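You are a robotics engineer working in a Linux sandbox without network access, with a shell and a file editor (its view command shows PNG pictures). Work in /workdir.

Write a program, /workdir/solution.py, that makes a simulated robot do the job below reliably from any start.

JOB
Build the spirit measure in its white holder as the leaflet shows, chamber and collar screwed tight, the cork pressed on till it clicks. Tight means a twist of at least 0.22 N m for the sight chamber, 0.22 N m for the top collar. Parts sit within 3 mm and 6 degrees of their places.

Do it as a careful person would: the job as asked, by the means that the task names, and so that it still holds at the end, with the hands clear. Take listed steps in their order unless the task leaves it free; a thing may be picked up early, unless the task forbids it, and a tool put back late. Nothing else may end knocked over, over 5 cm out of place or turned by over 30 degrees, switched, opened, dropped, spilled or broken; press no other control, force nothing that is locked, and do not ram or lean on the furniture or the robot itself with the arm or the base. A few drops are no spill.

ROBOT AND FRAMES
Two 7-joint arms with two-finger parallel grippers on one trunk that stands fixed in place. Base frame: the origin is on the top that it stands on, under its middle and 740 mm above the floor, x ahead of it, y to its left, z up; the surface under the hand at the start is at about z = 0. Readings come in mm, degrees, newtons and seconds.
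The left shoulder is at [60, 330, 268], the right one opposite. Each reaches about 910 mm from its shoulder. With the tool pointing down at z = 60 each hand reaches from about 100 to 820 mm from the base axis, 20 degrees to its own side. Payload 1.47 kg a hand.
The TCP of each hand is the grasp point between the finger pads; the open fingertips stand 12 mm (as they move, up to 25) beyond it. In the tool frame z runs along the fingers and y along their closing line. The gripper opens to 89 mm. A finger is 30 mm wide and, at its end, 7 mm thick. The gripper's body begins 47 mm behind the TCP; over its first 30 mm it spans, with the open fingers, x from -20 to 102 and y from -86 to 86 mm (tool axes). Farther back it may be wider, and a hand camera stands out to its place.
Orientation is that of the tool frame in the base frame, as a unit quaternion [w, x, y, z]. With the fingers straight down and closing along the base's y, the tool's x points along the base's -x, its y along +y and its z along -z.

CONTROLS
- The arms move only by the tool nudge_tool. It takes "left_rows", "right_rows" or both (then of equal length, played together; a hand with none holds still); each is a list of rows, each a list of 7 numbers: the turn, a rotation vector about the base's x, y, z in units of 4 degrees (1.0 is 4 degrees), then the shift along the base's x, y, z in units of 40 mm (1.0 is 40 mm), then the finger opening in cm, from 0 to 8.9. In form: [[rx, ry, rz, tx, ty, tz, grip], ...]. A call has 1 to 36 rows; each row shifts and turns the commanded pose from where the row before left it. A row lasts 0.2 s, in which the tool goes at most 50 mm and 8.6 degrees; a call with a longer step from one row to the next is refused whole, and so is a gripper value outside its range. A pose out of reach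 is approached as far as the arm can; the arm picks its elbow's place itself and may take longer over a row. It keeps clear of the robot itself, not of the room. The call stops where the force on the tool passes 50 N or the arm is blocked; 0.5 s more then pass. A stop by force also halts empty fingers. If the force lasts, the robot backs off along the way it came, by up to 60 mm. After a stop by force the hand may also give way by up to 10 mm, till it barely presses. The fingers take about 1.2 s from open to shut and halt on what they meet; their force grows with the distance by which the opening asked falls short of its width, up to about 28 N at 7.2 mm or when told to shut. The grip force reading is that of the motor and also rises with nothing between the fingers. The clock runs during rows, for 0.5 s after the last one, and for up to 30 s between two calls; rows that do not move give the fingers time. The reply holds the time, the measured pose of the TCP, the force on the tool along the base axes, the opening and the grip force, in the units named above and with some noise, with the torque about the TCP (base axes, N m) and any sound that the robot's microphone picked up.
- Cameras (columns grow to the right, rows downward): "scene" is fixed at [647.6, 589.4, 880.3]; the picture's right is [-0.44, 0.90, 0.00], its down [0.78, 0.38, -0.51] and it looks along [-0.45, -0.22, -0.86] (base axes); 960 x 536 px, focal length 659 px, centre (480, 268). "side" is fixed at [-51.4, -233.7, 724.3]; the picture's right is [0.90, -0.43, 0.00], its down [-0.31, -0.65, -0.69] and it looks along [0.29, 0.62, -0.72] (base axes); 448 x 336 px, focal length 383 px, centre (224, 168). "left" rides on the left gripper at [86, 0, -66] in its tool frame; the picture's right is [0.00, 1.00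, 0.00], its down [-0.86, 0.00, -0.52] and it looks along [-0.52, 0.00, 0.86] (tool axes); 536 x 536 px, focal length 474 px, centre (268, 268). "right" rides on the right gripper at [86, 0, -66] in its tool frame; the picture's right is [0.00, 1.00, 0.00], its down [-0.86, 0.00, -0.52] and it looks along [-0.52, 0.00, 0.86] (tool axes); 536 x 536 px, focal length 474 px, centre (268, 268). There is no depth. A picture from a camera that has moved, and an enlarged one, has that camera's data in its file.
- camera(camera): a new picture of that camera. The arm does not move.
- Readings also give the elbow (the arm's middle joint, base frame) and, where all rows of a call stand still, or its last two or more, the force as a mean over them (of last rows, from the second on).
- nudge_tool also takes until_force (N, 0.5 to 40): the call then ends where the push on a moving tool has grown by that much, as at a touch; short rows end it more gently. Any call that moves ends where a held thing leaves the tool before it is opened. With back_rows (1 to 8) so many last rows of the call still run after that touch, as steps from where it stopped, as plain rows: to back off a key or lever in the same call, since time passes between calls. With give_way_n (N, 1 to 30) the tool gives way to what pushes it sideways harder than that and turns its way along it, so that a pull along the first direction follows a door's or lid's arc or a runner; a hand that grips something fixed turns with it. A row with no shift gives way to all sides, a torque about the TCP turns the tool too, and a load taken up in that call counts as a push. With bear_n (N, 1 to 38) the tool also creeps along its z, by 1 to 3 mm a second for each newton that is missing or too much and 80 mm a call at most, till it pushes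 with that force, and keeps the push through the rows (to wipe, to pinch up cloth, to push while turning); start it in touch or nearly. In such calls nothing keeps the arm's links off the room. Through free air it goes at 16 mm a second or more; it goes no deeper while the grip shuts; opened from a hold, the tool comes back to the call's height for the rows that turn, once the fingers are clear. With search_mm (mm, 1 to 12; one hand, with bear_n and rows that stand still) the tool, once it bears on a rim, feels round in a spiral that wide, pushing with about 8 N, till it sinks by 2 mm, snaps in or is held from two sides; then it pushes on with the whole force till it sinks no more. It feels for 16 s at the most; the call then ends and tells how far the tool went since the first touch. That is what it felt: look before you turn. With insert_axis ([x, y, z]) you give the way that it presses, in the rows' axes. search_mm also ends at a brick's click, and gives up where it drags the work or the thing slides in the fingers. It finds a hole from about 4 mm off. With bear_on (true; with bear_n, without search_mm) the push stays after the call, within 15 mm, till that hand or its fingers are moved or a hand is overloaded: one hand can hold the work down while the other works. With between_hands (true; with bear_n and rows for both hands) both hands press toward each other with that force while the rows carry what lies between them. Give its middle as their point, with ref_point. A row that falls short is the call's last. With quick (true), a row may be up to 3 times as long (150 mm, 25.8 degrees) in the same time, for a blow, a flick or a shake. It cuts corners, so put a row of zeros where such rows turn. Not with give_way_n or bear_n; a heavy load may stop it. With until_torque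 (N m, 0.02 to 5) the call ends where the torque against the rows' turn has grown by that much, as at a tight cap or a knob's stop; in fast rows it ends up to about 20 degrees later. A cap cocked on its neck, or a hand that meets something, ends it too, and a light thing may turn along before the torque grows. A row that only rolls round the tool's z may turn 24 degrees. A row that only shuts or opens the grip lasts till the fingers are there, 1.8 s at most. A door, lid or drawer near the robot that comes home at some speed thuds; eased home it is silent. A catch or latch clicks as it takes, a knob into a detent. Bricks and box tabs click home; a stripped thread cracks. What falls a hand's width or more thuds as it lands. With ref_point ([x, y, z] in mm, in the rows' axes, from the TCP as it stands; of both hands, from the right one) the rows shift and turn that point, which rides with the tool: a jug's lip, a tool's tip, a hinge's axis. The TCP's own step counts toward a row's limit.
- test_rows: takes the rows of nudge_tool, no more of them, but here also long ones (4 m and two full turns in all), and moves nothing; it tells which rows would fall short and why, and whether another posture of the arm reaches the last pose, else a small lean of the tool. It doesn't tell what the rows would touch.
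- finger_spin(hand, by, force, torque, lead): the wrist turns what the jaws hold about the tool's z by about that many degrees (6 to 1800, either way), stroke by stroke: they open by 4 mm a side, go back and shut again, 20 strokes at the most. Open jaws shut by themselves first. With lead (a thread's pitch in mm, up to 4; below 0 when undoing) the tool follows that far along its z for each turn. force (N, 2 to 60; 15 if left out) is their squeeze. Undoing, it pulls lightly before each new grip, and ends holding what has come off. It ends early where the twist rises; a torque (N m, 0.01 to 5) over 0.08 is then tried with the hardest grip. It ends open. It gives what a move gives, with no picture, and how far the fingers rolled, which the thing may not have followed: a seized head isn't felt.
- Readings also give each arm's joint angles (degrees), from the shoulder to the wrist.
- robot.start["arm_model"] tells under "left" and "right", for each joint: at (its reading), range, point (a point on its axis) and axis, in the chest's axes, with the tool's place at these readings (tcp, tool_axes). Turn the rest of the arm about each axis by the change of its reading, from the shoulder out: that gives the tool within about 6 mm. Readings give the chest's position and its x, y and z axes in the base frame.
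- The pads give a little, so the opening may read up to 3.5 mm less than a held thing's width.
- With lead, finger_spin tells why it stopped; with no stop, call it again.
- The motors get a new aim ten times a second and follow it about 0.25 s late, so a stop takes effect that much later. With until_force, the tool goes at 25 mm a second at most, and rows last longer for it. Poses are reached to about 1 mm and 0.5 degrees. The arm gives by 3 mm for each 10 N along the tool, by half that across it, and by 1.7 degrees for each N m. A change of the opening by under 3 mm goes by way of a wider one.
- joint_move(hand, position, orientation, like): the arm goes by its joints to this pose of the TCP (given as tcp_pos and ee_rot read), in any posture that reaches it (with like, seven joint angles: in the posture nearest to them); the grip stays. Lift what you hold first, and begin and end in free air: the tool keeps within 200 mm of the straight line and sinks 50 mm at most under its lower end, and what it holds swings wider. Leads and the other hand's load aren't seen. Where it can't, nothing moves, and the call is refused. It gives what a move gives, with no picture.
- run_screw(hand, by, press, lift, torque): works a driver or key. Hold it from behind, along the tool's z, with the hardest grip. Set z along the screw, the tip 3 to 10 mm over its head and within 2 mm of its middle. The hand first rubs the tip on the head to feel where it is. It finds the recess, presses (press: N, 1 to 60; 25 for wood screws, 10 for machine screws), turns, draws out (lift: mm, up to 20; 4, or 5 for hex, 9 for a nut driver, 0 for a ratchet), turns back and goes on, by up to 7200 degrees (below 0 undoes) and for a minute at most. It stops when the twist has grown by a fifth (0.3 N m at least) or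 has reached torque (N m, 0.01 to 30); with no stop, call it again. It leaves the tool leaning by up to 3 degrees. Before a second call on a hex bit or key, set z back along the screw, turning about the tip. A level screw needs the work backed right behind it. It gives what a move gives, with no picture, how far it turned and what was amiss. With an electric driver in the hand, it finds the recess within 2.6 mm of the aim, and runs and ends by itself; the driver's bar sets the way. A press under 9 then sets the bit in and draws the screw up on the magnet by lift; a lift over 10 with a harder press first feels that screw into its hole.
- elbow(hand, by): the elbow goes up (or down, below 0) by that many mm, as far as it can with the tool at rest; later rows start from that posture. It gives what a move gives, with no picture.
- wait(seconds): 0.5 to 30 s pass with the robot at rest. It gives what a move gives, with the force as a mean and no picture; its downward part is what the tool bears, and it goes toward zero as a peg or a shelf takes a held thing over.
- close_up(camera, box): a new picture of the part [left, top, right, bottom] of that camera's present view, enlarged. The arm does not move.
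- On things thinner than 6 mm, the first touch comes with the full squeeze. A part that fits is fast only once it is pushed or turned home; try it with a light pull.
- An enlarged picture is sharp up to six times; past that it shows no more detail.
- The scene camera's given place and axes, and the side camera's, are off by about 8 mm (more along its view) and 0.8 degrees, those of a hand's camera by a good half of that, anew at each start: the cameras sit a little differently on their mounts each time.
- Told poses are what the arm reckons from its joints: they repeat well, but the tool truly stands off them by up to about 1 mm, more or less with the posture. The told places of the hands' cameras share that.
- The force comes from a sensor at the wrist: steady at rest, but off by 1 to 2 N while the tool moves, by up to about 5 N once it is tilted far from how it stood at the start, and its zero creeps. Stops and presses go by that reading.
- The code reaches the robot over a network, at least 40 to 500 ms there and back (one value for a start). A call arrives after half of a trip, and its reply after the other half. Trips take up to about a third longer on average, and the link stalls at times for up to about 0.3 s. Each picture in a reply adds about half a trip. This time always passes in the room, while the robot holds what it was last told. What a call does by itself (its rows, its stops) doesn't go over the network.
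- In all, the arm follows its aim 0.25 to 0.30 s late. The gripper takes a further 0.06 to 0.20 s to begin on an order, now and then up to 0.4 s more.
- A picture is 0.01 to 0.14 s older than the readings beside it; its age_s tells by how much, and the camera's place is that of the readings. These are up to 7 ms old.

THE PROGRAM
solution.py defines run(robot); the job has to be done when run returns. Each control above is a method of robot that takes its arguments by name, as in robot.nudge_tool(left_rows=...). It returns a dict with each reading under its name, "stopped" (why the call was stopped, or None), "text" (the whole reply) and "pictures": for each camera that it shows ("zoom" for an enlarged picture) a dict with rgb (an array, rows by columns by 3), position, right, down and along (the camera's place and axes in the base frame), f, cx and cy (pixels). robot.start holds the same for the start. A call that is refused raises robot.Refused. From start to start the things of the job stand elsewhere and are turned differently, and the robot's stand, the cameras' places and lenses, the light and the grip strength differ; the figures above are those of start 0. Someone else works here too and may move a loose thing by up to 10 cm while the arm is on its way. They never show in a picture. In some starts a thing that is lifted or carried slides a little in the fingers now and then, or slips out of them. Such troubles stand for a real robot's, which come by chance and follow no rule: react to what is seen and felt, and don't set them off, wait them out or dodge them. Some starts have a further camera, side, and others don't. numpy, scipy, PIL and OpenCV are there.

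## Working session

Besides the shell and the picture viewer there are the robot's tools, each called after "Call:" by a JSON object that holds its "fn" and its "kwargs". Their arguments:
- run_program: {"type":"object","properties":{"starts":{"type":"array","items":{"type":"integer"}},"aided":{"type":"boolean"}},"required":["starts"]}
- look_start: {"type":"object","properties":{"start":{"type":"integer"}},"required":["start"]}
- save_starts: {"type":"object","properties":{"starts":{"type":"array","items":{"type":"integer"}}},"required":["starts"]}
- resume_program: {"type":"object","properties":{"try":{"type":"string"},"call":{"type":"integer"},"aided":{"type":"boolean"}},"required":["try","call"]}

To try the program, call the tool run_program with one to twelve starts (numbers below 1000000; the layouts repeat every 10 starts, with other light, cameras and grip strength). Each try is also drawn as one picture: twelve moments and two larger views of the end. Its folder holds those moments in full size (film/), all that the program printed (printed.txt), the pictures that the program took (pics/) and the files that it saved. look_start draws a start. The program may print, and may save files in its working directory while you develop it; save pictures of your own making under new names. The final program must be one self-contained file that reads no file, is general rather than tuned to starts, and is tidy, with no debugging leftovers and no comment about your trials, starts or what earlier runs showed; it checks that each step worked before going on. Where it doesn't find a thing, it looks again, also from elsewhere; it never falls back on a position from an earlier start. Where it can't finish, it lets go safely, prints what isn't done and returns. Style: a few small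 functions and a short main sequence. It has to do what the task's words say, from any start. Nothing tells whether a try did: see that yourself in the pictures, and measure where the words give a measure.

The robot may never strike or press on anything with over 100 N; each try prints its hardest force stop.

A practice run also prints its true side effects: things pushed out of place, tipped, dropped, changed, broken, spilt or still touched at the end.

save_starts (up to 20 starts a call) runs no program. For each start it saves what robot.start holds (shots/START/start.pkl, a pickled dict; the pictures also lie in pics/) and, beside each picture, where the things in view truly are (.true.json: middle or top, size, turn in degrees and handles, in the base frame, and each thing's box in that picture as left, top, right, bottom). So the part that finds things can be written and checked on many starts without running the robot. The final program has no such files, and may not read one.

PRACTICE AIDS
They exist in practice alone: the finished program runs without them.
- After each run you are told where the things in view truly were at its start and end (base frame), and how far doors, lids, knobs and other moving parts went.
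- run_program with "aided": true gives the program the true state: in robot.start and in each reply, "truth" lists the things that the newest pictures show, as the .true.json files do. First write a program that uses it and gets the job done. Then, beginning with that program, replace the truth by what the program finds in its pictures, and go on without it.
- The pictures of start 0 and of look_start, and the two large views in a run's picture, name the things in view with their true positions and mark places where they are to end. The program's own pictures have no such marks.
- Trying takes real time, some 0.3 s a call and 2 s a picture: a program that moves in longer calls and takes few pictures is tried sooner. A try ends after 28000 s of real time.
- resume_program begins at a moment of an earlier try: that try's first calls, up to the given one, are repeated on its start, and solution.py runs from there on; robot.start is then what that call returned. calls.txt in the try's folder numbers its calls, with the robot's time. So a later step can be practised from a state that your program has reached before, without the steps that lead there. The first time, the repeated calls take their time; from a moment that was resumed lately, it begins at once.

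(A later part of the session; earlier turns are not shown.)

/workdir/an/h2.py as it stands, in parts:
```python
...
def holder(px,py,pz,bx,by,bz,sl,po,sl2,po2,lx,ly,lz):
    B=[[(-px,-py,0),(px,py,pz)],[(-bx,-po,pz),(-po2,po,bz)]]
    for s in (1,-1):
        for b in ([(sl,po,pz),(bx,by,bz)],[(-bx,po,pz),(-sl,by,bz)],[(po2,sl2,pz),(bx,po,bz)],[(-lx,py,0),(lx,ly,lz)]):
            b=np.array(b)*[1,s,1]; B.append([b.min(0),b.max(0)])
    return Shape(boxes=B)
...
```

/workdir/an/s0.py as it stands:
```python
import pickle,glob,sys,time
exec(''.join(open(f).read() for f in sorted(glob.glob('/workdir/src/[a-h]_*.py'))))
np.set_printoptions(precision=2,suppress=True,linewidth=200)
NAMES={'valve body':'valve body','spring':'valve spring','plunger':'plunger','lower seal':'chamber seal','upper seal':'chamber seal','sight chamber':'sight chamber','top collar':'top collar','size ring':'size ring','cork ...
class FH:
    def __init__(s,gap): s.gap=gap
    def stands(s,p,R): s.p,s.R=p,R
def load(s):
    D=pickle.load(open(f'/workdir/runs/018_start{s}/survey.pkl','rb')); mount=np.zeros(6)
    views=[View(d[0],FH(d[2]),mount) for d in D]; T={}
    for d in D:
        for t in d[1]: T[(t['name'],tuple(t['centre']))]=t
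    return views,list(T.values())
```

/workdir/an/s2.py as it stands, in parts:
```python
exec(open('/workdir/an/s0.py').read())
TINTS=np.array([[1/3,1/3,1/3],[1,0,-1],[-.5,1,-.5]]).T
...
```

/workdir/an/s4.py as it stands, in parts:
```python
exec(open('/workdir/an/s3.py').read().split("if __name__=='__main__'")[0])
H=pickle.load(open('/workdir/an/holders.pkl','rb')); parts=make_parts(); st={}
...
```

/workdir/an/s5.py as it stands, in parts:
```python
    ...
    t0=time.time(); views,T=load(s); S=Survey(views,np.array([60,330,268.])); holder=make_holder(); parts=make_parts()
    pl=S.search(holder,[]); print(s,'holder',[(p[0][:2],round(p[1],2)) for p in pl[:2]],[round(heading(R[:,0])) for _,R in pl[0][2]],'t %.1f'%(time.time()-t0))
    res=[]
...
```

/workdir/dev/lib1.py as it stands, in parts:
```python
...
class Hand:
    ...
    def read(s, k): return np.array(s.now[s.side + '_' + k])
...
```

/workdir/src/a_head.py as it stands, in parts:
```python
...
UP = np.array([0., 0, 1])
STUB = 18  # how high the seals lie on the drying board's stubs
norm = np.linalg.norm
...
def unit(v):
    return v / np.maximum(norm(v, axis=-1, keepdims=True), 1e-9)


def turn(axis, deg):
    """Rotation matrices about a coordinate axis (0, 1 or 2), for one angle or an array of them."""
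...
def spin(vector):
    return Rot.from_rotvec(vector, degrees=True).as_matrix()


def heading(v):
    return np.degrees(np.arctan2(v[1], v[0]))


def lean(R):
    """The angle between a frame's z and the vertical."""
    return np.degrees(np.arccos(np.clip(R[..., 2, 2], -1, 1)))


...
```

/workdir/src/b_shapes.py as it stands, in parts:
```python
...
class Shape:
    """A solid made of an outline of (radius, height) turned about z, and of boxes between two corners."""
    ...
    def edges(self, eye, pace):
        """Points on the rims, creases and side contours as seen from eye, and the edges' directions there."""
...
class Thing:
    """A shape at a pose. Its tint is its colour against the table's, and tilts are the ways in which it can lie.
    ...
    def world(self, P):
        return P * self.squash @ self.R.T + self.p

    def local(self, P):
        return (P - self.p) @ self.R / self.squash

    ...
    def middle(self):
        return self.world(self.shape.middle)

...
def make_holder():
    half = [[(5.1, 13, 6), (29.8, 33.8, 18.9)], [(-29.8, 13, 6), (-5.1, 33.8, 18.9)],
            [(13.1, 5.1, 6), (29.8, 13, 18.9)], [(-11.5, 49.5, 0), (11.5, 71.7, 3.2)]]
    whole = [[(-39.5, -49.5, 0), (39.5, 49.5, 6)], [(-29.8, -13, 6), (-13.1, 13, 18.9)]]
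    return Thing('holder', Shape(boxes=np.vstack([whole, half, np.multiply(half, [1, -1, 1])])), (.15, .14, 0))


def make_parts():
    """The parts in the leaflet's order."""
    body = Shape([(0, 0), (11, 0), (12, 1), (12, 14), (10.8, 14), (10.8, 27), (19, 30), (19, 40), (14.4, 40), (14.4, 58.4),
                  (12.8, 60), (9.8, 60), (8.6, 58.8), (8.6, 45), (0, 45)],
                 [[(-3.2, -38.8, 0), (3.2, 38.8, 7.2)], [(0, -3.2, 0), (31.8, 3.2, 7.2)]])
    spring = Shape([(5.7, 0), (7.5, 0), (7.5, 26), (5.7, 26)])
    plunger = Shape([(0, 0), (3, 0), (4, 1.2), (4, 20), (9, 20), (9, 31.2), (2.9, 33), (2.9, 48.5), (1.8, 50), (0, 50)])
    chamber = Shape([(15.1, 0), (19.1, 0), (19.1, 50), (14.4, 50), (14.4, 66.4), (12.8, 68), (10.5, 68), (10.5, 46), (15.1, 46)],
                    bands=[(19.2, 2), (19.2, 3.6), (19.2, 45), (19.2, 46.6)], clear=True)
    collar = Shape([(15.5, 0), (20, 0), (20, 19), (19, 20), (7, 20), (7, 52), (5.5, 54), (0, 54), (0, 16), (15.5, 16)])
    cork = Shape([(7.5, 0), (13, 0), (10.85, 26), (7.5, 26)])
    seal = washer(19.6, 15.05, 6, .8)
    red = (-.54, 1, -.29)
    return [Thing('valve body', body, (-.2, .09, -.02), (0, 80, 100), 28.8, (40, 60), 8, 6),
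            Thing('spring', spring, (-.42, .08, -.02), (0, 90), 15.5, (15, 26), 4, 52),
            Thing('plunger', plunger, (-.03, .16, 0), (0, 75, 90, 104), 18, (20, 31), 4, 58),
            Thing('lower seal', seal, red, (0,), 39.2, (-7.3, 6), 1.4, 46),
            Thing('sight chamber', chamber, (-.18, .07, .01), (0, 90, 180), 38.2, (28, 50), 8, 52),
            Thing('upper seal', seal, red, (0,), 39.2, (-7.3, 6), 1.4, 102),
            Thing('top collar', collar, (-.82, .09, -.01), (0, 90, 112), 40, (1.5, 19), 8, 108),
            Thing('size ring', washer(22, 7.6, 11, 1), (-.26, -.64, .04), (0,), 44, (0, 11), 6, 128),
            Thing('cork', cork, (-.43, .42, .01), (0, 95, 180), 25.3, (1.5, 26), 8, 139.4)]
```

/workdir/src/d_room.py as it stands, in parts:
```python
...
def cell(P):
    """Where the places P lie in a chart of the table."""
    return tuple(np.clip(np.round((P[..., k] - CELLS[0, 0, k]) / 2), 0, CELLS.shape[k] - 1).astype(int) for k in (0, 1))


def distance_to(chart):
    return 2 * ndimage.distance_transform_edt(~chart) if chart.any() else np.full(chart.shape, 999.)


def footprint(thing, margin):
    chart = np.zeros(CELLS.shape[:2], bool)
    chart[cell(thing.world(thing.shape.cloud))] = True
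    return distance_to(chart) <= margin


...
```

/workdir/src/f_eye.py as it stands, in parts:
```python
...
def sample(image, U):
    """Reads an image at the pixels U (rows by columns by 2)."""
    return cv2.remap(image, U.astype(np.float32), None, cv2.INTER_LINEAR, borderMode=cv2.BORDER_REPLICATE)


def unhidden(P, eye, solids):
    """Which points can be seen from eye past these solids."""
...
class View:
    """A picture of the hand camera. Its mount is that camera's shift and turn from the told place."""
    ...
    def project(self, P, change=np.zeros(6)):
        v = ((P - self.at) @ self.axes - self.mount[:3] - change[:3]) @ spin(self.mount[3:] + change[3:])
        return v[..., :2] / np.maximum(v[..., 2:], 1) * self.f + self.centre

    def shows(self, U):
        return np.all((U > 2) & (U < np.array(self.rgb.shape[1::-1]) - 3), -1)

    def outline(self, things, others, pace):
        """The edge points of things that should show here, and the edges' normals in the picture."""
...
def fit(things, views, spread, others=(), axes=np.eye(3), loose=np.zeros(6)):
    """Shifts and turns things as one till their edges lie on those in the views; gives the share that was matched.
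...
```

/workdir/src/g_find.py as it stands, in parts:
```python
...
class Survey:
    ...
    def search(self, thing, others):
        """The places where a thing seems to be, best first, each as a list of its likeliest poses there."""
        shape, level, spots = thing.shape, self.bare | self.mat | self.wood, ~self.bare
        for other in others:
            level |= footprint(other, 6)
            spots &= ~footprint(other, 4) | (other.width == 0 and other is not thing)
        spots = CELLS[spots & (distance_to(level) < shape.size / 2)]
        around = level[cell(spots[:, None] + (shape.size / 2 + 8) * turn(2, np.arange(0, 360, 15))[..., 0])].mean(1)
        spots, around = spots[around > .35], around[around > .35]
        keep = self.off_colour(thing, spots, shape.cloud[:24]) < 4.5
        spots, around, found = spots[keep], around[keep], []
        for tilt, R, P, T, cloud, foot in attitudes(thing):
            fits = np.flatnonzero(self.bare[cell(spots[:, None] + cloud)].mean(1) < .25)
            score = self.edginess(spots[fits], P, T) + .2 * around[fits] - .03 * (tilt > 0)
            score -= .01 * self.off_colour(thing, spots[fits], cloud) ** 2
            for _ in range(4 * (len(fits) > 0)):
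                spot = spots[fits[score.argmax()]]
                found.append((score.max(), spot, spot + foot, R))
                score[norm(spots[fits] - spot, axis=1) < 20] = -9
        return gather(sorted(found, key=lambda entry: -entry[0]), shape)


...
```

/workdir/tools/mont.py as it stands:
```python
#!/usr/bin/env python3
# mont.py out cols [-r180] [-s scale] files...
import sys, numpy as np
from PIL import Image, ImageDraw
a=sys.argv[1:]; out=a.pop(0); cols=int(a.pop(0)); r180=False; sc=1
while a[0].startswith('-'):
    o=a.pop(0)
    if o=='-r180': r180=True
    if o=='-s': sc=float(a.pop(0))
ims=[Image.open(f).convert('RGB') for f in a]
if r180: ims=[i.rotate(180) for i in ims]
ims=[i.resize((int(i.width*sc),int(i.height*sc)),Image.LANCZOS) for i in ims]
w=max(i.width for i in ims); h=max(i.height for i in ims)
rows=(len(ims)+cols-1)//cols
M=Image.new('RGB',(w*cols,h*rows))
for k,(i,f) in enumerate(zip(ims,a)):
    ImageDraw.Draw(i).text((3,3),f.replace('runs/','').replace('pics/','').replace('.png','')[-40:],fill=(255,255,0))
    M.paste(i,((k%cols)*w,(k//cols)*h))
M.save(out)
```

```bash
cat /tmp/o1 /tmp/o2 | sed 's/np.float64//g; s/array//g'; top -bn1 | head -12
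```

```text
top - 22:18:31 up  2:30,  0 users,  load average: 2.00, 1.85, 1.14
Tasks: 85 total, 3 running, 82 sleep, 0 d-sleep, 0 stopped, 0 zombie
%Cpu(s): 97.6 us,  2.4 sy,  0.0 ni,  0.0 id,  0.0 wa,  0.0 hi,  0.0 si,  0.0 st 
MiB Mem :   3984.7 total,   2900.7 free,   1131.5 used,    153.0 buff/cache     
MiB Swap:      0.0 total,      0.0 free,      0.0 used.   2853.2 avail Mem 

  PID USER      PR  NI    VIRT    RES    SHR S  %CPU  %MEM     TIME+ COMMAND
 3663 agent     20   0  784108 482572  49784 R  97.4  11.8  11:45.93 python3.13
 3664 agent     20   0  779248 477684  49748 R  97.4  11.7  11:46.88 python3.13
    1 root      10 -10   65464  13228   9956 S   0.0   0.3   0:29.27 process_a+
    2 root      20   0       0      0      0 S   0.0   0.0   0:00.00 kthreadd
    3 root      20   0       0      0      0 S   0.0   0.0   0:00.00 pool_work+
```

```bash
kill -- -$(cat /tmp/bash_jobs.1000/80c2c46829cc/pid); cd /workdir; export OMP_NUM_THREADS=1 OPENBLAS_NUM_THREADS=1; sed -i 's/^        for tilt, R, P, T, cloud, foot in attitudes(thing):/        self.n = len(spots)\n&/' src/g_find.py; sed -i "s/'t %.1f'%(time.time()-t0))/'t %.1f'%(time.time()-t0),S.n)/" an/s5.py; timeout 500 python3 -u -m cProfile -o /tmp/prof an/s5.py 7 | sed 's/np.float64//g; s/array//g'; python3 -c "
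import pstats; pstats.Stats('/tmp/prof').sort_stats('tottime').print_stats(10)" | tail -16
```

```text
7 holder [(([310., 400.]), (0.31)), (([310., 420.]), (0.24))] [180, 0, 77, -100] t 30.0 34287
    [0.71, 0.74, 0.25, 0.22] [308.23 399.49  -0.  ] 0 [-0.56  0.7  -9.86  0.41  0.04  0.32]
   lower seal     ok  d=4 lean 0 z 18 [((0.55), 254, 540), ((0.54), 260, 620), ((0.12), 268, 570)] t 0.3 2646
   upper seal     ok  d=4 lean 0 z 18 [((0.55), 254, 540), ((0.54), 260, 620), ((0.13), 256, 572)] t 0.3 2329
   size ring      ok  d=5 lean 0 z 0 [((0.38), 382, 244), ((0.11), 384, 264), ((0.06), 402, 242)] t 0.3 1917
   top collar     ok  d=5 lean 0 z 0 [((0.46), 420, 334), ((0.22), 428, 428), ((0.21), 184, 210)] t 16.5 21371
   cork           ok  d=2 lean 0 z 0 [((0.36), 182, 212), ((0.34), 262, 620), ((0.33), 230, 518)] t 7.4 22652
   valve body     ok  d=8 lean 0 z 0 [((0.36), 240, 288), ((0.31), 314, 398), ((0.3), 438, 424)] t 211.4 27389
   plunger        ok  d=4 lean 0 z 0 [((0.5), 144, 582), ((0.31), 218, 570), ((0.3), 322, 496)] t 21.2 21329
   sight chamber  ok  d=4 lean 0 z 0 [((0.37), 434, 426), ((0.27), 300, 416), ((0.27), 300, 374)] t 8.0 25268
   spring         ok  d=4 lean 90 z 0 [((0.32), 244, 416), ((0.32), 332, 442), ((0.3), 332, 358)] t 3.0 16257
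   Ordered by: internal time
   List reduced from 2359 to 10 due to restriction <10>

   ncalls  tottime  percall  cumtime  percall filename:lineno(function)
    31585  155.481    0.005  156.760    0.005 <string>:460(project)
     2976   42.134    0.014  270.487    0.091 <string>:600(mean)
     7415   34.292    0.005   34.483    0.005 <string>:617(read)
       10   17.116    1.712  297.569   29.757 <string>:623(search)
    68751   16.188    0.000   16.188    0.000 {method 'reduce' of 'numpy.ufunc' objects}
     7465   13.299    0.002   13.299    0.002 <string>:612(<lambda>)
    40359    4.567    0.000    4.567    0.000 {method 'round' of 'numpy.ndarray' objects}
    43471    4.165    0.000    4.165    0.000 {method 'astype' of 'numpy.ndarray' objects}
     4749    3.255    0.001    5.444    0.001 <string>:259(<genexpr>)
```

```bash
cd /workdir; cat > src/g_find.py <<'EOF'
# ---------------------------------------------------------------- finding things on the table

TINTS = np.array([[1 / 3, 1 / 3, 1 / 3], [1, 0, -1], [-.5, 1, -.5]], np.float32).T  # lightness, redness, greenness


class Overview:
    """A wide view from above, sorted into bare table, colours against the table's, and edges by direction."""

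    def __init__(self, view, table):
        self.view, self.tint = view, view.shades @ TINTS - table
        smooth, (gx, gy) = cv2.GaussianBlur(self.tint, (0, 0), 1.2), view.slopes
        alike = (norm(smooth[..., 1:], axis=2) < .04) & ((gx ** 2 + gy ** 2).mean(2) < .016 ** 2)
        self.tint[..., 0] -= np.median(smooth[alike, 0]) if alike.sum() > 20000 else 0
        patches = ndimage.label(alike & (np.abs(self.tint[..., 0] + .12) < .48))[0]
        self.bare = (np.bincount(patches.ravel()) > 6000)[patches] & (patches > 0)
        self.open = np.ones(alike.shape, np.uint8)
        for finger in view.fingers:
            cv2.fillConvexPoly(self.open, cv2.convexHull(view.project(finger.world(finger.shape.rims)).astype(np.int32)), 0)
        self.open = cv2.erode(self.open, np.ones((15, 15)), borderValue=0) > 0
        ridges = []
        for nx, ny, _ in turn(2, np.arange(0, 180, 15))[..., 1].astype(np.float32):
            e = np.maximum(((gx * nx + gy * ny) ** 2 - 2 * (gy * nx - gx * ny) ** 2).sum(2), 0) + 1e-9
            ridges.append(cv2.GaussianBlur(e / (e + .03 ** 2) * np.sqrt(e / cv2.dilate(e, np.ones((5, 5)))), (0, 0), 1))
        self.ridges = (ridges - cv2.GaussianBlur(np.mean(ridges, 0), (0, 0), 4)) * self.open

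    def pixels(self, spots, P=np.zeros((1, 3))):
        """Flat indices of the pixels that show the points P about each of the spots."""
        view, side = self.view, len(self.open)
        axes = view.axes @ spin(view.mount[3:])
        x, y, z = np.float32((spots - view.eye) @ axes).T[..., None] + np.float32(P @ axes).T[:, None]
        column, row = (np.clip(k * (view.f / z) + side / 2, 0, side - 1).astype(np.int32) for k in (x, y))
        return row * side + column


class Survey:
    """Charts of the table made from several overviews, and a search for things in them."""

    def __init__(self, views, base):
        near = CELLS[np.abs(norm(CELLS - base * [1, 1, 0] - [20, 0, 0], axis=2) - 110) < 20]
        shades = [sample(view.shades, view.project(near)[None])[0, view.shows(view.project(near))] for view in views]
        self.views = [Overview(view, np.median(np.vstack(shades) @ TINTS, 0)) for view in views]
        self.chart()

    def chart(self):
        self.bare, mat, wood = np.zeros((3, *CELLS.shape[:2]), bool)
        for view in self.views:
            at = view.pixels(CELLS.reshape(-1, 3)).reshape(mat.shape)
            seen, (light, red, green) = view.open.take(at), view.tint.reshape(-1, 3).T.take(at, 1)
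            self.bare |= seen & view.bare.take(at)
            mat |= seen & (green > .25) & (red < .2)
            wood |= seen & (red > .4) & (light > -.35)
        self.mat, self.wood = (ndimage.binary_opening(ndimage.binary_closing(k, iterations=5), iterations=14) for k in (mat, wood))

    def showing(self, spots, P):
        """Each view, the spots that it shows, and its pixels of the points P about them."""
        for view in self.views:
            seen = view.open.take(view.pixels(spots, P.mean(0)[None]))[:, 0]
            yield view, seen, view.pixels(spots[seen], P)

    def colours(self, spots, P):
        """Mean lightness, redness and greenness at the points P about each spot, and the spread of the lightness."""
        total, count = np.zeros((len(spots), 4)), np.full((len(spots), 1), .001)
        for view, seen, at in self.showing(spots, P):
            tint = view.tint.reshape(-1, 3).take(at, 0)
            total[seen] += np.c_[tint.mean(1), tint[..., 0].std(1)]
            count[seen] += 1
        return total / count

    def off_colour(self, thing, spots, P):
        allowed = [.16, .04, .02, .06] + np.array([0, .15, .08, 0]) * abs(thing.tint[1]) + np.array([0, 0, 0, .2]) * thing.tint[3]
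        return norm((self.colours(spots, P) - thing.tint) / allowed, axis=1)

    def edginess(self, spots, P, T):
        total, count = np.zeros(len(spots)), np.full(len(spots), .4)
        for view, seen, at in self.showing(spots, P):
            way = np.round(heading((T @ view.view.axes).T) / 15).astype(np.int32) % 12
            total[seen] += view.ridges.take(at + way * view.open.size).mean(1)
            count[seen] += 1
        return total / count

    def search(self, thing, others):
        """The places where a thing seems to be, best first, each with its likeliest poses there."""
        shape, level, spots, found = thing.shape, self.bare | self.mat | self.wood, ~self.bare, []
        for other in others:
            level |= footprint(other, 6)
            spots &= ~footprint(other, 4) | (other.seat == 0)
        spots = CELLS[spots & (distance_to(level) < shape.size / 2)]
        around = level[cell(spots[:, None] + (shape.size / 2 + 8) * turn(2, np.arange(0, 360, 15))[..., 0])].mean(1)
        bulk = shape.cloud[:40] - shape.middle * [1, 1, 0]
        rough = .2 * around - .01 * self.off_colour(thing, spots, bulk) ** 2 - self.bare[cell(spots[:, None] + bulk / 2)].mean(1)
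        keep = np.argsort(-rough)[:2000]
        spots, around = spots[keep], around[keep]
        for tilt, R, P, T, bulk, foot in attitudes(thing):
            score = self.edginess(spots, P, T) + .2 * around - .3 * self.bare[cell(spots[:, None] + bulk)].mean(1)
            score -= .01 * self.off_colour(thing, spots, bulk) ** 2 + .03 * (tilt > 0)
            for _ in range(4):
                spot = spots[score.argmax()]
                found.append((score.max(), spot, spot + foot, R))
                score[norm(spots - spot, axis=1) < 20] = -9
        return gather(sorted(found, key=lambda entry: -entry[0]), shape)


def attitudes(thing):
    """For each way that a thing can rest: its edges, their directions, its bulk and its foot, about the spot under its middle."""
    shape, round_ = thing.shape, not len(thing.shape.boxes)
    for tilt in thing.tilts:
        for roll, height in product(range(0, 360, 360 if round_ or not tilt else 90), (0, STUB) if thing.hold[0] < 0 else (0,)):
            model = Thing('', shape, R=turn(1, tilt) @ turn(2, roll), p=np.zeros(3))
            model.p = UP * (height - model.floor) - model.middle * [1, 1, 0]
            eye = np.array([1., 0, 480])
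            P, T = shape.edges(model.local(eye), 1)
            P, T = model.world(P), T @ model.R.T
            keep = np.random.default_rng(0).permutation(np.flatnonzero(np.abs(T[:, 2]) < .7))[:600]
            keep = keep[unhidden(P[keep], eye, [model])][:int(shape.size / 2) + 45]
            ways = 24 if tilt % 180 else 1 if round_ else int(shape.size / 2)
            for Q in turn(2, np.linspace(0, 360, ways, endpoint=False)):
                yield tilt, Q @ model.R, P[keep] @ Q.T, T[keep] @ Q.T, model.world(shape.cloud[:40]) @ Q.T, Q @ model.p


def gather(found, shape):
    """Groups scored poses by place, and keeps at each place a few that differ."""
    places, axes = [], slice(0 if len(shape.boxes) else 2, 3)
    for score, spot, p, R in found:
        poses = next((poses for at, _, poses in places if norm(at - spot) < 20), None)
        if poses is None:
            places.append((spot, score, [(p, R)]))
        elif len(poses) < 4 and all(np.abs(R - other)[:, axes].max() > .5 for _, other in poses):
            poses.append((p, R))
    return places


EOF
python3 - <<'EOF'
s=open('/workdir/src/b_shapes.py').read()
for a,b in [("(.15, .14, 0))","(.15, .14, 0, .12))"),("red = (-.54, 1, -.29)","red = (-.54, 1, -.29, .15)"),("(-.2, .09, -.02), (0, 80, 100)","(-.2, .09, -.02, .35), (0, 90)"),("(-.42, .08, -.02)","(-.42, .08, -.02, .35)"),("(-.03, .16, 0), (0, 75, 90, 104)","(-.03, .16, 0, .12), (0, 90)"),("(-.18, .07, .01)","(-.18, .07, .01, .12)"),("(-.82, .09, -.01), (0, 90, 112)","(-.82, .09, -.01, .15), (0, 100)"),("(-.26, -.64, .04)","(-.26, -.64, .04, .1)"),("(-.43, .42, .01)","(-.43, .42, .01, .3)")]:
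    assert a in s,a; s=s.replace(a,b)
open('/workdir/src/b_shapes.py','w').write(s)
EOF
cat > an/s5.py <<'EOF'
exec(open('/workdir/an/s0.py').read())
out=[]
for s in map(int,sys.argv[2:]):
    t0=time.time(); views,T=load(s); S=Survey(views,np.array([60,330,268.])); holder=make_holder(); parts=make_parts(); t1=time.time()
    pl=S.search(holder,[]); t2=time.time(); line='%d holder %.2f/%.2f'%(s,pl[0][1],pl[1][1])
    res=[]
    for holder.p,holder.R in pl[0][2][:2]:
        views[0].mount[:]=0
        m=fit([holder],views,[3,3,0,0,0,3],loose=[3,3,5,.4,.4,.4]); m=fit([holder],views,[1,1,0,0,0,1],loose=[1,1,2,.2,.2,.2]); res.append((m,holder.p,holder.R,views[0].mount.copy()))
    m,holder.p,holder.R,views[0].mount[:]=max(res,key=lambda r:r[0]); line+=' fit %.2f/%.2f yaw %d |'%(res[0][0],res[1][0],heading(holder.R[:,0]))
    out.append(('holder',S.colours(holder.p[None],holder.shape.cloud[:40]@holder.R.T)[0]))
    S.chart(); done=[holder]; t3=time.time()
    for k in (3,5,7,6,8,0,2,4,1):
        part=parts[k]; pl=S.search(part,done)
        tr=[t for t in T if t['name']==NAMES[part.name]]
        d=[min(norm(np.subtract(t['centre'][:2],p[0][:2])) for t in tr) for p in pl]
        j=next((j for j in range(len(d)) if d[j]<14),None); wrong=next((p for p,x in zip(pl,d) if x>30),(0,-9))
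        if j is None: line+=' %s MISSED'%part.name; continue
        part.p,part.R=pl[j][2][0]; done.append(part)
        out.append((NAMES[part.name],S.colours(part.p[None],part.shape.cloud[:40]@part.R.T)[0]))
        line+=' %s %.2f/%.2f%s%s'%(part.name.split()[-1][:4],pl[j][1],wrong[1],' RANK%d'%j if j else '',' lean%d'%lean(part.R) if lean(part.R)>1 else '')
    print(line,'t %.0f %.0f %.0f'%(t1-t0,t2-t1,time.time()-t3),flush=True)
pickle.dump(out,open(sys.argv[1],'wb'))
EOF
cat > an/s6.py <<'EOF'
import pickle,numpy as np
np.set_printoptions(precision=2,suppress=True)
o=pickle.load(open('/tmp/c1','rb'))+pickle.load(open('/tmp/c2','rb'))
for n in dict(o): v=np.array([c for k,c in o if k==n]); print(n,v.mean(0),v.std(0))
EOF
export OMP_NUM_THREADS=1 OPENBLAS_NUM_THREADS=1; (timeout 540 python3 an/s5.py /tmp/c1 0 1 2 3 4 > /tmp/o1 2>&1 & timeout 540 python3 an/s5.py /tmp/c2 5 6 7 8 9 > /tmp/o2 2>&1; wait); cat /tmp/o1 /tmp/o2; python3 an/s6.py
```

```text
0 holder 0.25/0.20 fit 0.63/0.66 yaw 0 | seal 0.57/0.06 seal 0.57/0.06 ring 0.23/0.03 coll 0.40/0.17 cork 0.39/0.32 body 0.34/0.27 plun 0.49/0.31 cham 0.36/0.27 spri 0.39/0.27 t 1 2 12
1 holder 0.41/0.25 fit 0.75/0.71 yaw 0 | seal 0.57/0.08 seal 0.57/0.08 ring 0.39/0.03 coll 0.42/0.21 cork 0.45/0.34 body 0.37/0.28 plun 0.50/0.32 cham 0.41/0.27 spri 0.29/0.23 t 1 2 10
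2 holder 0.33/0.22 fit 0.73/0.70 yaw 0 | seal 0.57/0.05 seal 0.57/0.05 ring 0.48/0.03 coll 0.52/0.18 cork 0.43/0.36 body 0.41/0.29 plun 0.49/0.32 cham 0.39/0.28 spri 0.27/0.35 RANK2 t 1 3 10
3 holder 0.43/0.21 fit 0.63/0.59 yaw 0 | seal 0.57/0.08 seal 0.57/0.08 ring 0.28/0.09 coll 0.47/0.16 cork 0.40/0.31 body 0.38/0.26 plunger MISSED cham 0.41/0.28 spri 0.32/0.26 t 1 3 12
4 holder 0.30/0.19 fit 0.61/0.59 yaw 0 | seal 0.57/0.09 seal 0.57/0.09 ring 0.36/0.05 coll 0.46/0.17 cork 0.43/0.33 body 0.31/0.27 plun 0.44/0.26 cham 0.39/0.27 spri 0.37/0.29 t 1 2 12
5 holder 0.44/0.26 fit 0.78/0.75 yaw 0 | seal 0.55/0.09 seal 0.55/0.09 ring 0.18/0.04 coll 0.50/0.21 cork 0.44/0.33 body 0.39/0.29 plun 0.43/0.30 cham 0.40/0.27 spri 0.16/0.29 RANK11 lean90 t 1 2 12
6 holder 0.26/0.20 fit 0.72/0.70 yaw 0 | seal 0.57/0.09 seal 0.57/0.09 ring 0.40/0.01 coll 0.45/0.19 cork 0.35/0.30 body 0.39/0.30 plun 0.50/0.28 cham 0.39/0.27 spri 0.34/0.28 t 1 2 11
7 holder 0.31/0.20 fit 0.74/0.71 yaw 0 | seal 0.55/0.07 seal 0.55/0.07 ring 0.35/-0.00 coll 0.43/0.16 cork 0.35/0.34 body 0.36/0.27 plun 0.49/0.28 cham 0.38/0.26 spri 0.30/0.23 lean90 t 1 4 11
8 holder 0.40/0.22 fit 0.78/0.74 yaw 0 | seal 0.54/0.09 seal 0.54/0.09 ring 0.34/0.04 coll 0.46/0.22 cork 0.42/0.34 body 0.34/0.28 plun 0.48/0.30 cham 0.41/0.26 spri 0.34/0.24 t 1 4 14
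9 holder 0.32/0.22 fit 0.76/0.73 yaw 0 | seal 0.57/0.08 seal 0.57/0.08 ring 0.59/-0.01 coll 0.45/0.15 cork 0.38/0.31 body 0.41/0.27 plunger MISSED cham 0.37/0.27 spri 0.33/0.28 t 1 3 11
holder [ 0.15  0.13 -0.    0.15] [0.03 0.03 0.   0.01]
chamber seal [-0.56  1.01 -0.31  0.14] [0.04 0.03 0.02 0.02]
size ring [-0.28 -0.6   0.03  0.18] [0.11 0.05 0.01 0.06]
top collar [-0.82  0.1  -0.01  0.2 ] [0.09 0.01 0.   0.04]
bottle cork [-0.47  0.44  0.02  0.31] [0.09 0.02 0.   0.02]
valve body [-0.19  0.09 -0.02  0.27] [0.12 0.02 0.   0.07]
plunger [-0.02  0.16  0.    0.15] [0.03 0.02 0.   0.02]
sight chamber [-0.19  0.07  0.01  0.15] [0.04 0.01 0.   0.02]
valve spring [-0.41  0.07 -0.01  0.25] [0.12 0.02 0.   0.05]
```

```bash
cd /workdir; grep -n "FIT spring" runs/011_start1/printed.txt | cut -c1-150; ls runs/011_start1/pics | grep png | tr '\n' ' '
```

```text
43:FIT spring hover v15 match 0.46 p=[356.12 609.35  -0.  ] moved=[-0.88  0.35 -0.  ] lean=0.0 yaw=-0.0
45:FIT spring low v16 match 0.43 p=[355.86 609.69  -0.  ] moved=[-0.26  0.34 -0.  ] lean=0.0 yaw=0.0
50:FIT spring held v17 match 0.43 p=[358.89 608.64  70.7 ] moved=[ 2.72 -1.47 -1.11] lean=3.5 yaw=0.1
53:FIT spring held v18 match 0.47 p=[306.48 448.81 104.81] moved=[ 0.35 -0.17 -0.55] lean=0.4 yaw=-14.9
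62:FIT spring placed v20 match 0.56 p=[306.24 449.13  48.3 ] moved=[ 0.63 -0.52 -2.15] lean=2.0 yaw=-14.9
000_left.png 000_right.png 000_scene.png 000_side.png 008_zoom.png 010_zoom.png 013_zoom.png 015_zoom.png 021_zoom.png 024_zoom.png 030_zoom.png 035_zoom.png 036_zoom.png 044_zoom.png 045_scene.png 050_zoom.png 052_zoom.png 059_zoom.png 062_zoom.png 063_zoom.png 070_zoom.png 071_scene.png 075_zoom.png 078_zoom.png 084_zoom.png 088_zoom.png 089_zoom.png 095_zoom.png 096_scene.png 100_zoom.png 103_zoom.png 109_zoom.png 112_zoom.png 113_zoom.png 118_zoom.png 120_zoom.png 122_zoom.png 125_zoom.png 128_zoom.png 129_scene.png 133_zoom.png 135_zoom.png 141_zoom.png 144_zoom.png 145_zoom.png 151_zoom.png 152_scene.png 155_scene.png 156_zoom.png 159_scene.png 160_zoom.png 163_scene.png 164_zoom.png 166_scene.png 167_zoom.png 170_scene.png 171_zoom.png 173_scene.png 174_zoom.png 177_zoom.png 178_scene.png 
```

```bash
cd /workdir; R=runs/011_start1/pics; python3 tools/mont.py /tmp/m1.png 3 -r180 $R/050_zoom.png $R/052_zoom.png $R/059_zoom.png $R/062_zoom.png $R/070_zoom.png $R/088_zoom.png; ls runs/011_start1 | head -30 | tr '\n' ' '
```

```text
calls.txt film film.png log.pkl pics printed.txt solution.py state_done0.pkl state_done1.pkl state_done2.pkl state_done3.pkl state_done4.pkl state_on4.pkl state_over0.pkl state_over1.pkl state_over2.pkl state_over3.pkl state_over4.pkl v001.jpg v002.jpg v003.jpg v004.jpg v005.jpg v006.jpg v007.jpg v008.jpg v009.jpg v010.jpg v011.jpg v012.jpg 
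```

View /tmp/m1.png

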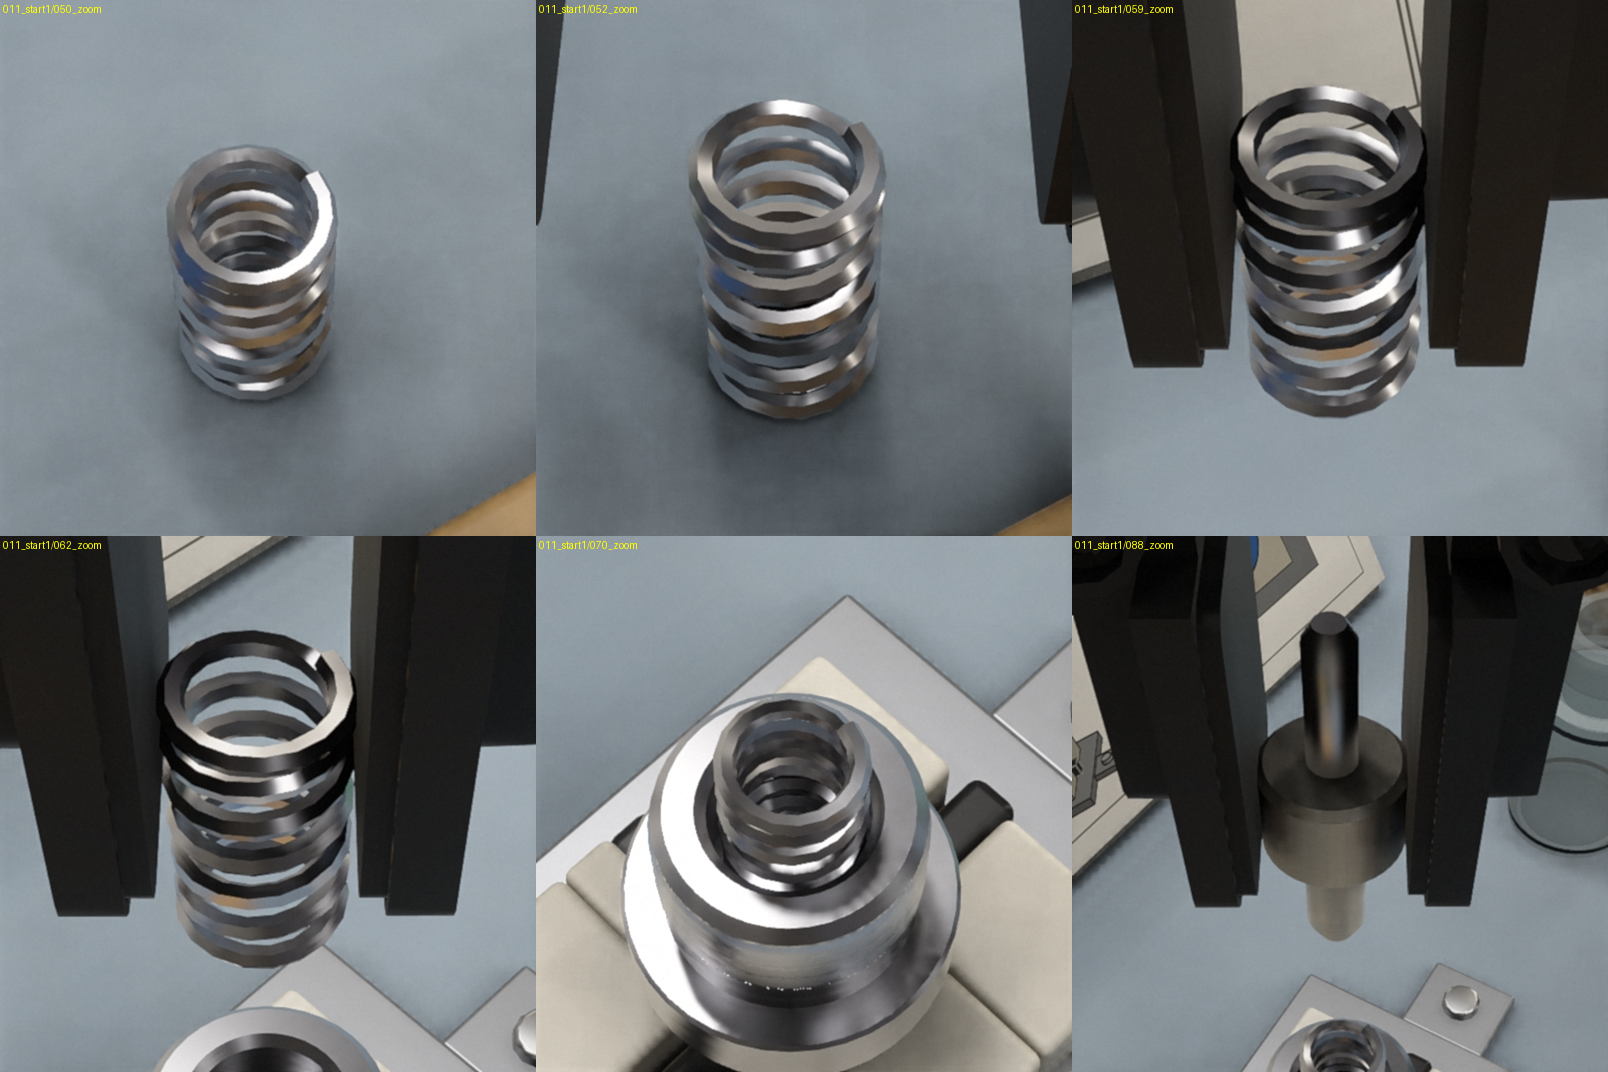

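```bash
cd /workdir; cat > an/c1.py <<'EOF'
exec(open('/workdir/an/s0.py').read())
from scipy.optimize import minimize
L=pickle.load(open('/workdir/runs/011_start1/log.pkl','rb'))
def mkview(d):
    v=View.__new__(View); v.rgb,v.f,v.centre,v.axes,v.at,v.mount=d['rgb'],d['f'],d['centre'],d['axes'],d['at'],d['mount'].copy()
    v.fingers=[Thing('f',Shape(boxes=b),R=R,p=p) for b,R,p in d['fing']]
    v.shades=cv2.GaussianBlur(np.log(v.rgb.astype(np.float32)+25),(0,0),1.1); v.slopes=[cv2.Sobel(v.shades,-1,*o,scale=1/8) for o in((1,0),(0,1))]
    return v
E=[(e[0],mkview(e[3][0]),e[1][0]) for e in L if e[0].startswith('spring')]
if __name__=='__main__':
    tag,v,(n,p,R)=E[1]; p=np.array([355.86,609.69,0])
    # unwrap on cylinders
    az=heading(v.eye-p); out=[]
    for r in (7.6,6.7):
        A,Z=np.meshgrid(np.linspace(-180,180,900)+az,np.linspace(29,-3,560))
        P=p+np.stack([r*np.cos(np.radians(A)),r*np.sin(np.radians(A)),Z],-1)
        im=sample(v.rgb,v.project(P)).copy()
        for z in range(0,28,2): y=int((29-z)/32*559); cv2.line(im,(0,y),(10,y),(255,0,0)); cv2.line(im,(445,y),(455,y),(255,0,0)); cv2.putText(im,str(z),(12,y+4),0,.4,(255,255,0))
        out.append(im)
    cv2.imwrite('/tmp/m1.png',np.hstack(out)[...,::-1]); print(az,v.eye-p)
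EOF
python3 an/c1.py
```

```text
152.0925290671367 [-72.7   38.51 122.46]
```

View /tmp/m1.png

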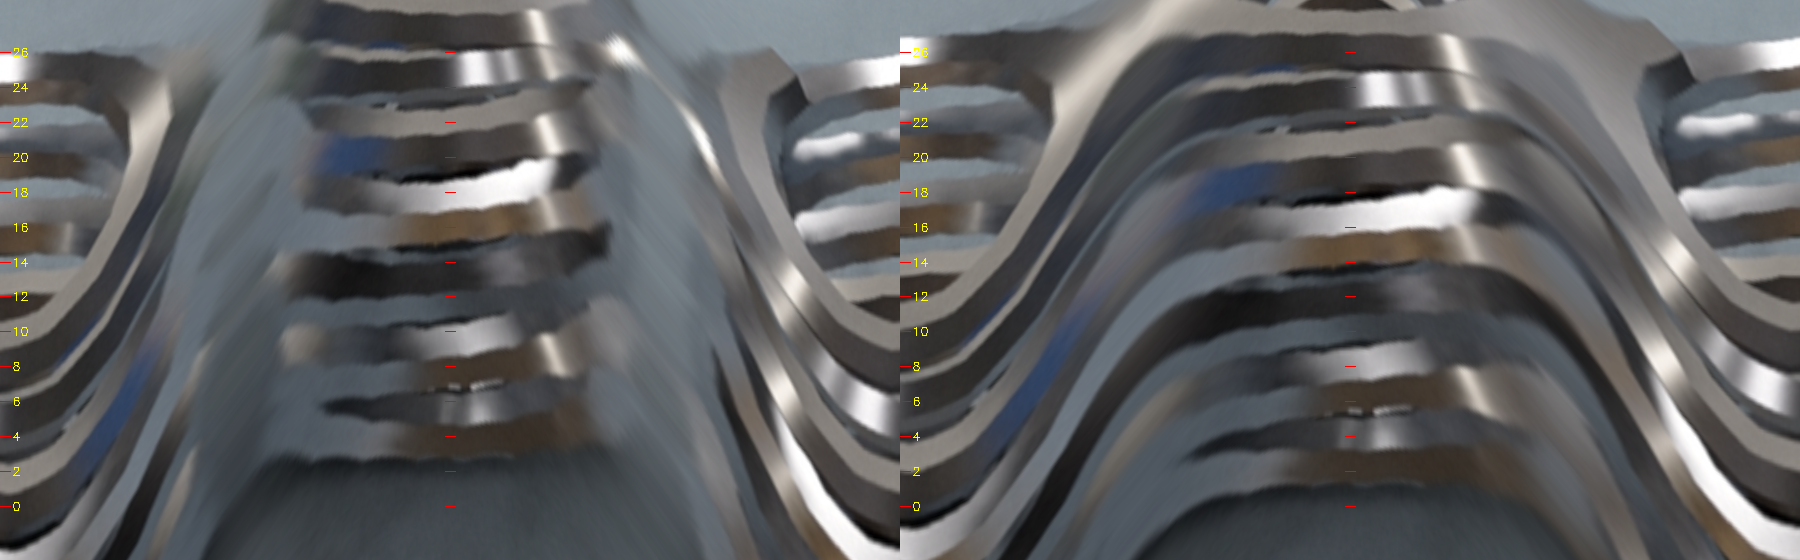

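```bash
cd /workdir; cat > an/c2.py <<'EOF'
exec(open('/workdir/an/c1.py').read().split("if __name__")[0])
class Coil(Shape):
    def __init__(s,radius,wire,turns,rise):
        s.radius,s.wire,s.turns,s.rise=radius,wire,turns,rise
        super().__init__([(radius-wire,0),(radius+wire,0),(radius+wire,26),(radius-wire,26)])
    def z(s,t): return np.interp(t,s.turns,s.rise,-9,-9)
    def inside(s,P):
        t=np.arctan2(P[...,1],P[...,0])[...,None]/(2*np.pi)+np.arange(9)
        return np.hypot(np.hypot(P[...,0],P[...,1])-s.radius,np.abs(P[...,2:]-s.z(t)).min(-1))<s.wire-.1
    def edges(s,eye,pace):
        t=np.arange(0,s.turns[-1],pace/(6.3*s.radius)); Q=turn(2,360*t); C=s.radius*Q[...,0]+s.z(t)[:,None]*UP
        T=unit(np.gradient(C,axis=0)); side=s.wire*unit(np.cross(T,eye-C))
        return np.vstack([C+side,C-side]),np.vstack([T,T])
def draw(view,things):
    im=(255*(view.rgb/255.)**.75).astype(np.uint8).copy(); P,N=view.outline(things,[],.4)
    for q in view.project(P): cv2.circle(im,tuple(np.round(q*16).astype(int)),12,(0,255,0),-1,cv2.LINE_AA,4)
    return im[::-1,::-1,::-1]
def mk(x):
    r,w,N,e,d,z0=x; return Coil(r,w,[0,e,N-e,N],[z0,z0+d,26-z0-d,26-z0])
def ev(x,top,full=False):
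    sh=mk(x); t=Thing('s',sh,hold=(15,26),R=turn(2,top-360*x[2]),p=np.array([355.3,609.9,0])); vs=[E[0][1],E[1][1]]
    m=fit([t],vs,[.5,.5,.3,0,0,5]); return (m,t) if full else m
if __name__=='__main__':
    top=152+112; res=[]
    for N,e,d in product((6.5,6.75,7,7.25,7.5),(.75,1,1.25),(1.2,1.8,2.6)):
        x=(6.7,.9,N,e,d,.9); res.append((ev(x,top),x))
    res.sort(reverse=True); print(*res[:6],sep='\n')
    x=np.array(res[0][1]); best=res[0][0]
    for it in range(3):
        for k,st in enumerate((.1,.07,.1,.1,.25,.2)):
            for sg in (1,-1):
                y=x.copy(); y[k]+=sg*st; m=ev(y,top)
                if m>best: best,x=m,y; break
    m,t=ev(x,top,True); print(best,x,t.p,heading(t.R[:,0]))
    cv2.imwrite('/tmp/m1.png',cv2.resize(np.hstack([draw(E[0][1],[t]),draw(E[1][1],[t])]),None,fx=1.6,fy=1.6))
EOF
OMP_NUM_THREADS=1 timeout 500 python3 an/c2.py
```

```text
(0.39538578860985063, (6.7, 0.9, 6.75, 1, 1.2, 0.9))
(0.39035963531991513, (6.7, 0.9, 6.75, 0.75, 1.8, 0.9))
(0.3860094816928696, (6.7, 0.9, 7.5, 1.25, 1.2, 0.9))
(0.377965213923205, (6.7, 0.9, 7.25, 1, 1.8, 0.9))
(0.3718593762875066, (6.7, 0.9, 7.5, 1, 1.2, 0.9))
(0.3701677014892134, (6.7, 0.9, 7, 1.25, 1.8, 0.9))
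0.4080264496834997 [6.8  0.9  6.75 1.   1.2  0.9 ] [356.86 608.99  -0.4 ] -1.1556810645140052
```

View /tmp/m1.png

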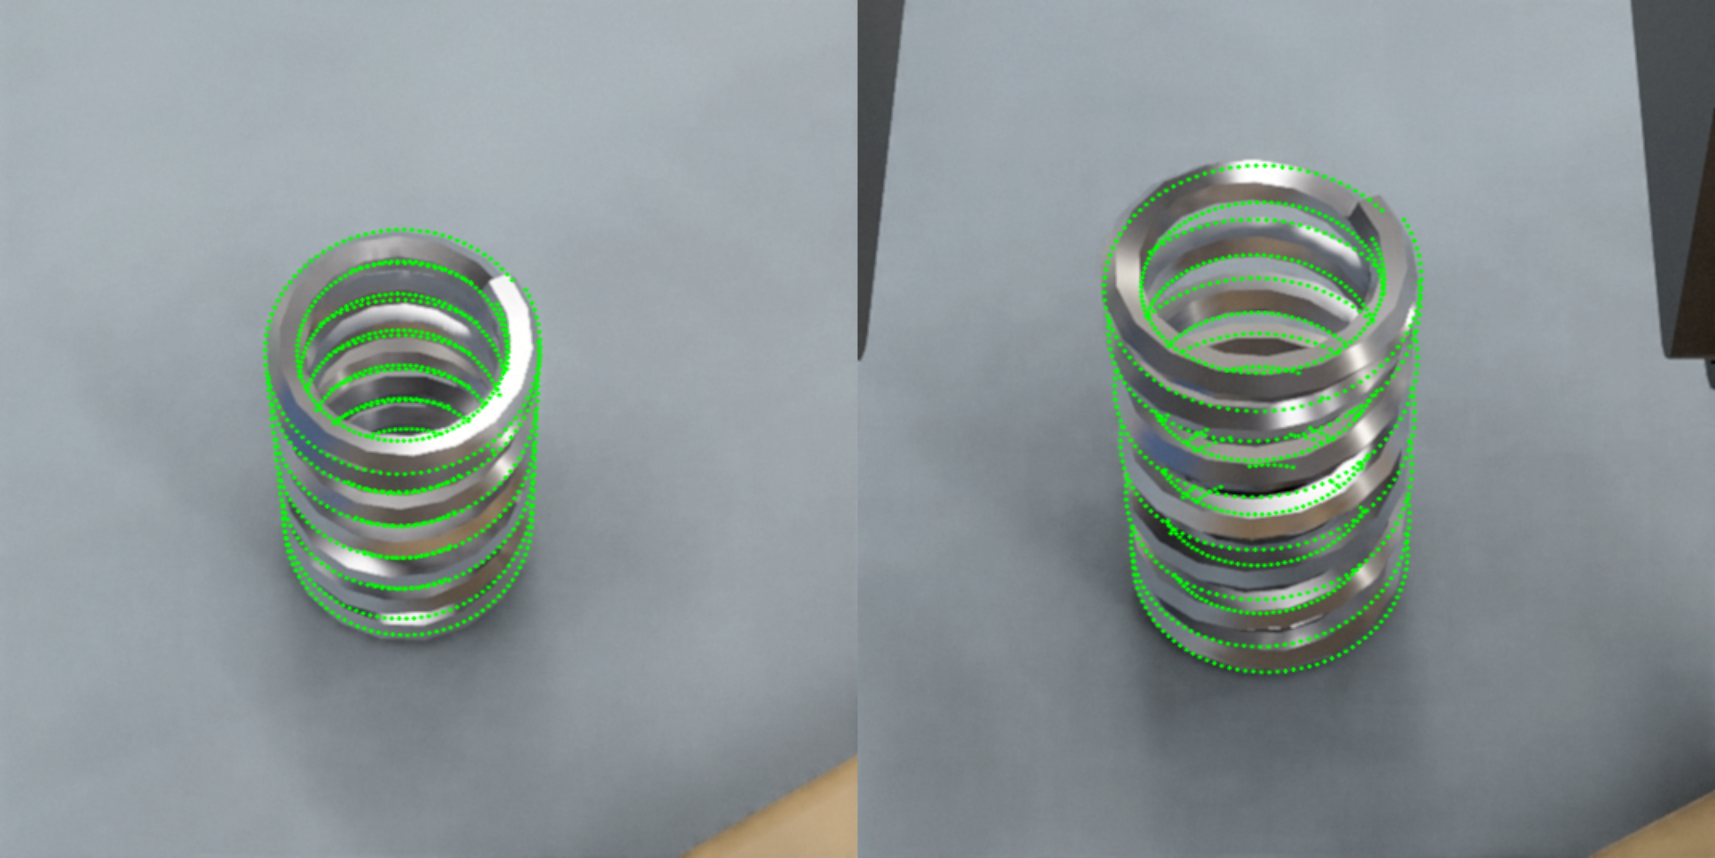

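```bash
cd /workdir; cat > an/c3.py <<'EOF'
exec(open('/workdir/an/c1.py').read().split("if __name__")[0])
rows=[]
for v in (E[1][1],E[0][1]):
    p=np.array([356.8,609.05,0]); az=heading(E[1][1].eye-p); out=[]
    for r in (6.85,):
        A,Z=np.meshgrid(np.linspace(-90,270,1500)+az,np.linspace(29,-3,560))
        P=p+np.stack([r*np.cos(np.radians(A)),r*np.sin(np.radians(A)),Z],-1)
        im=sample(v.rgb,v.project(P)).copy()
        for z in range(0,28,2):
            y=int((29-z)/32*559); cv2.putText(im,str(z),(12,y+4),0,.4,(255,255,0))
            for x in (5,375,1125): cv2.line(im,(x-5,y),(x+5,y),(255,0,0))
        rows.append(im)
cv2.imwrite('/tmp/m1.png',np.vstack(rows)[...,::-1])
EOF
python3 an/c3.py; ls runs/*start7* -d; python3 - <<'EOF'
import cv2
im=cv2.imread('/workdir/runs/018_start7/pics/013_left.png'); cv2.imwrite('/tmp/m2.png',cv2.resize(im[160:205,328:373],None,fx=14,fy=14,interpolation=cv2.INTER_CUBIC))
EOF
```

```text
runs/018_start7
```

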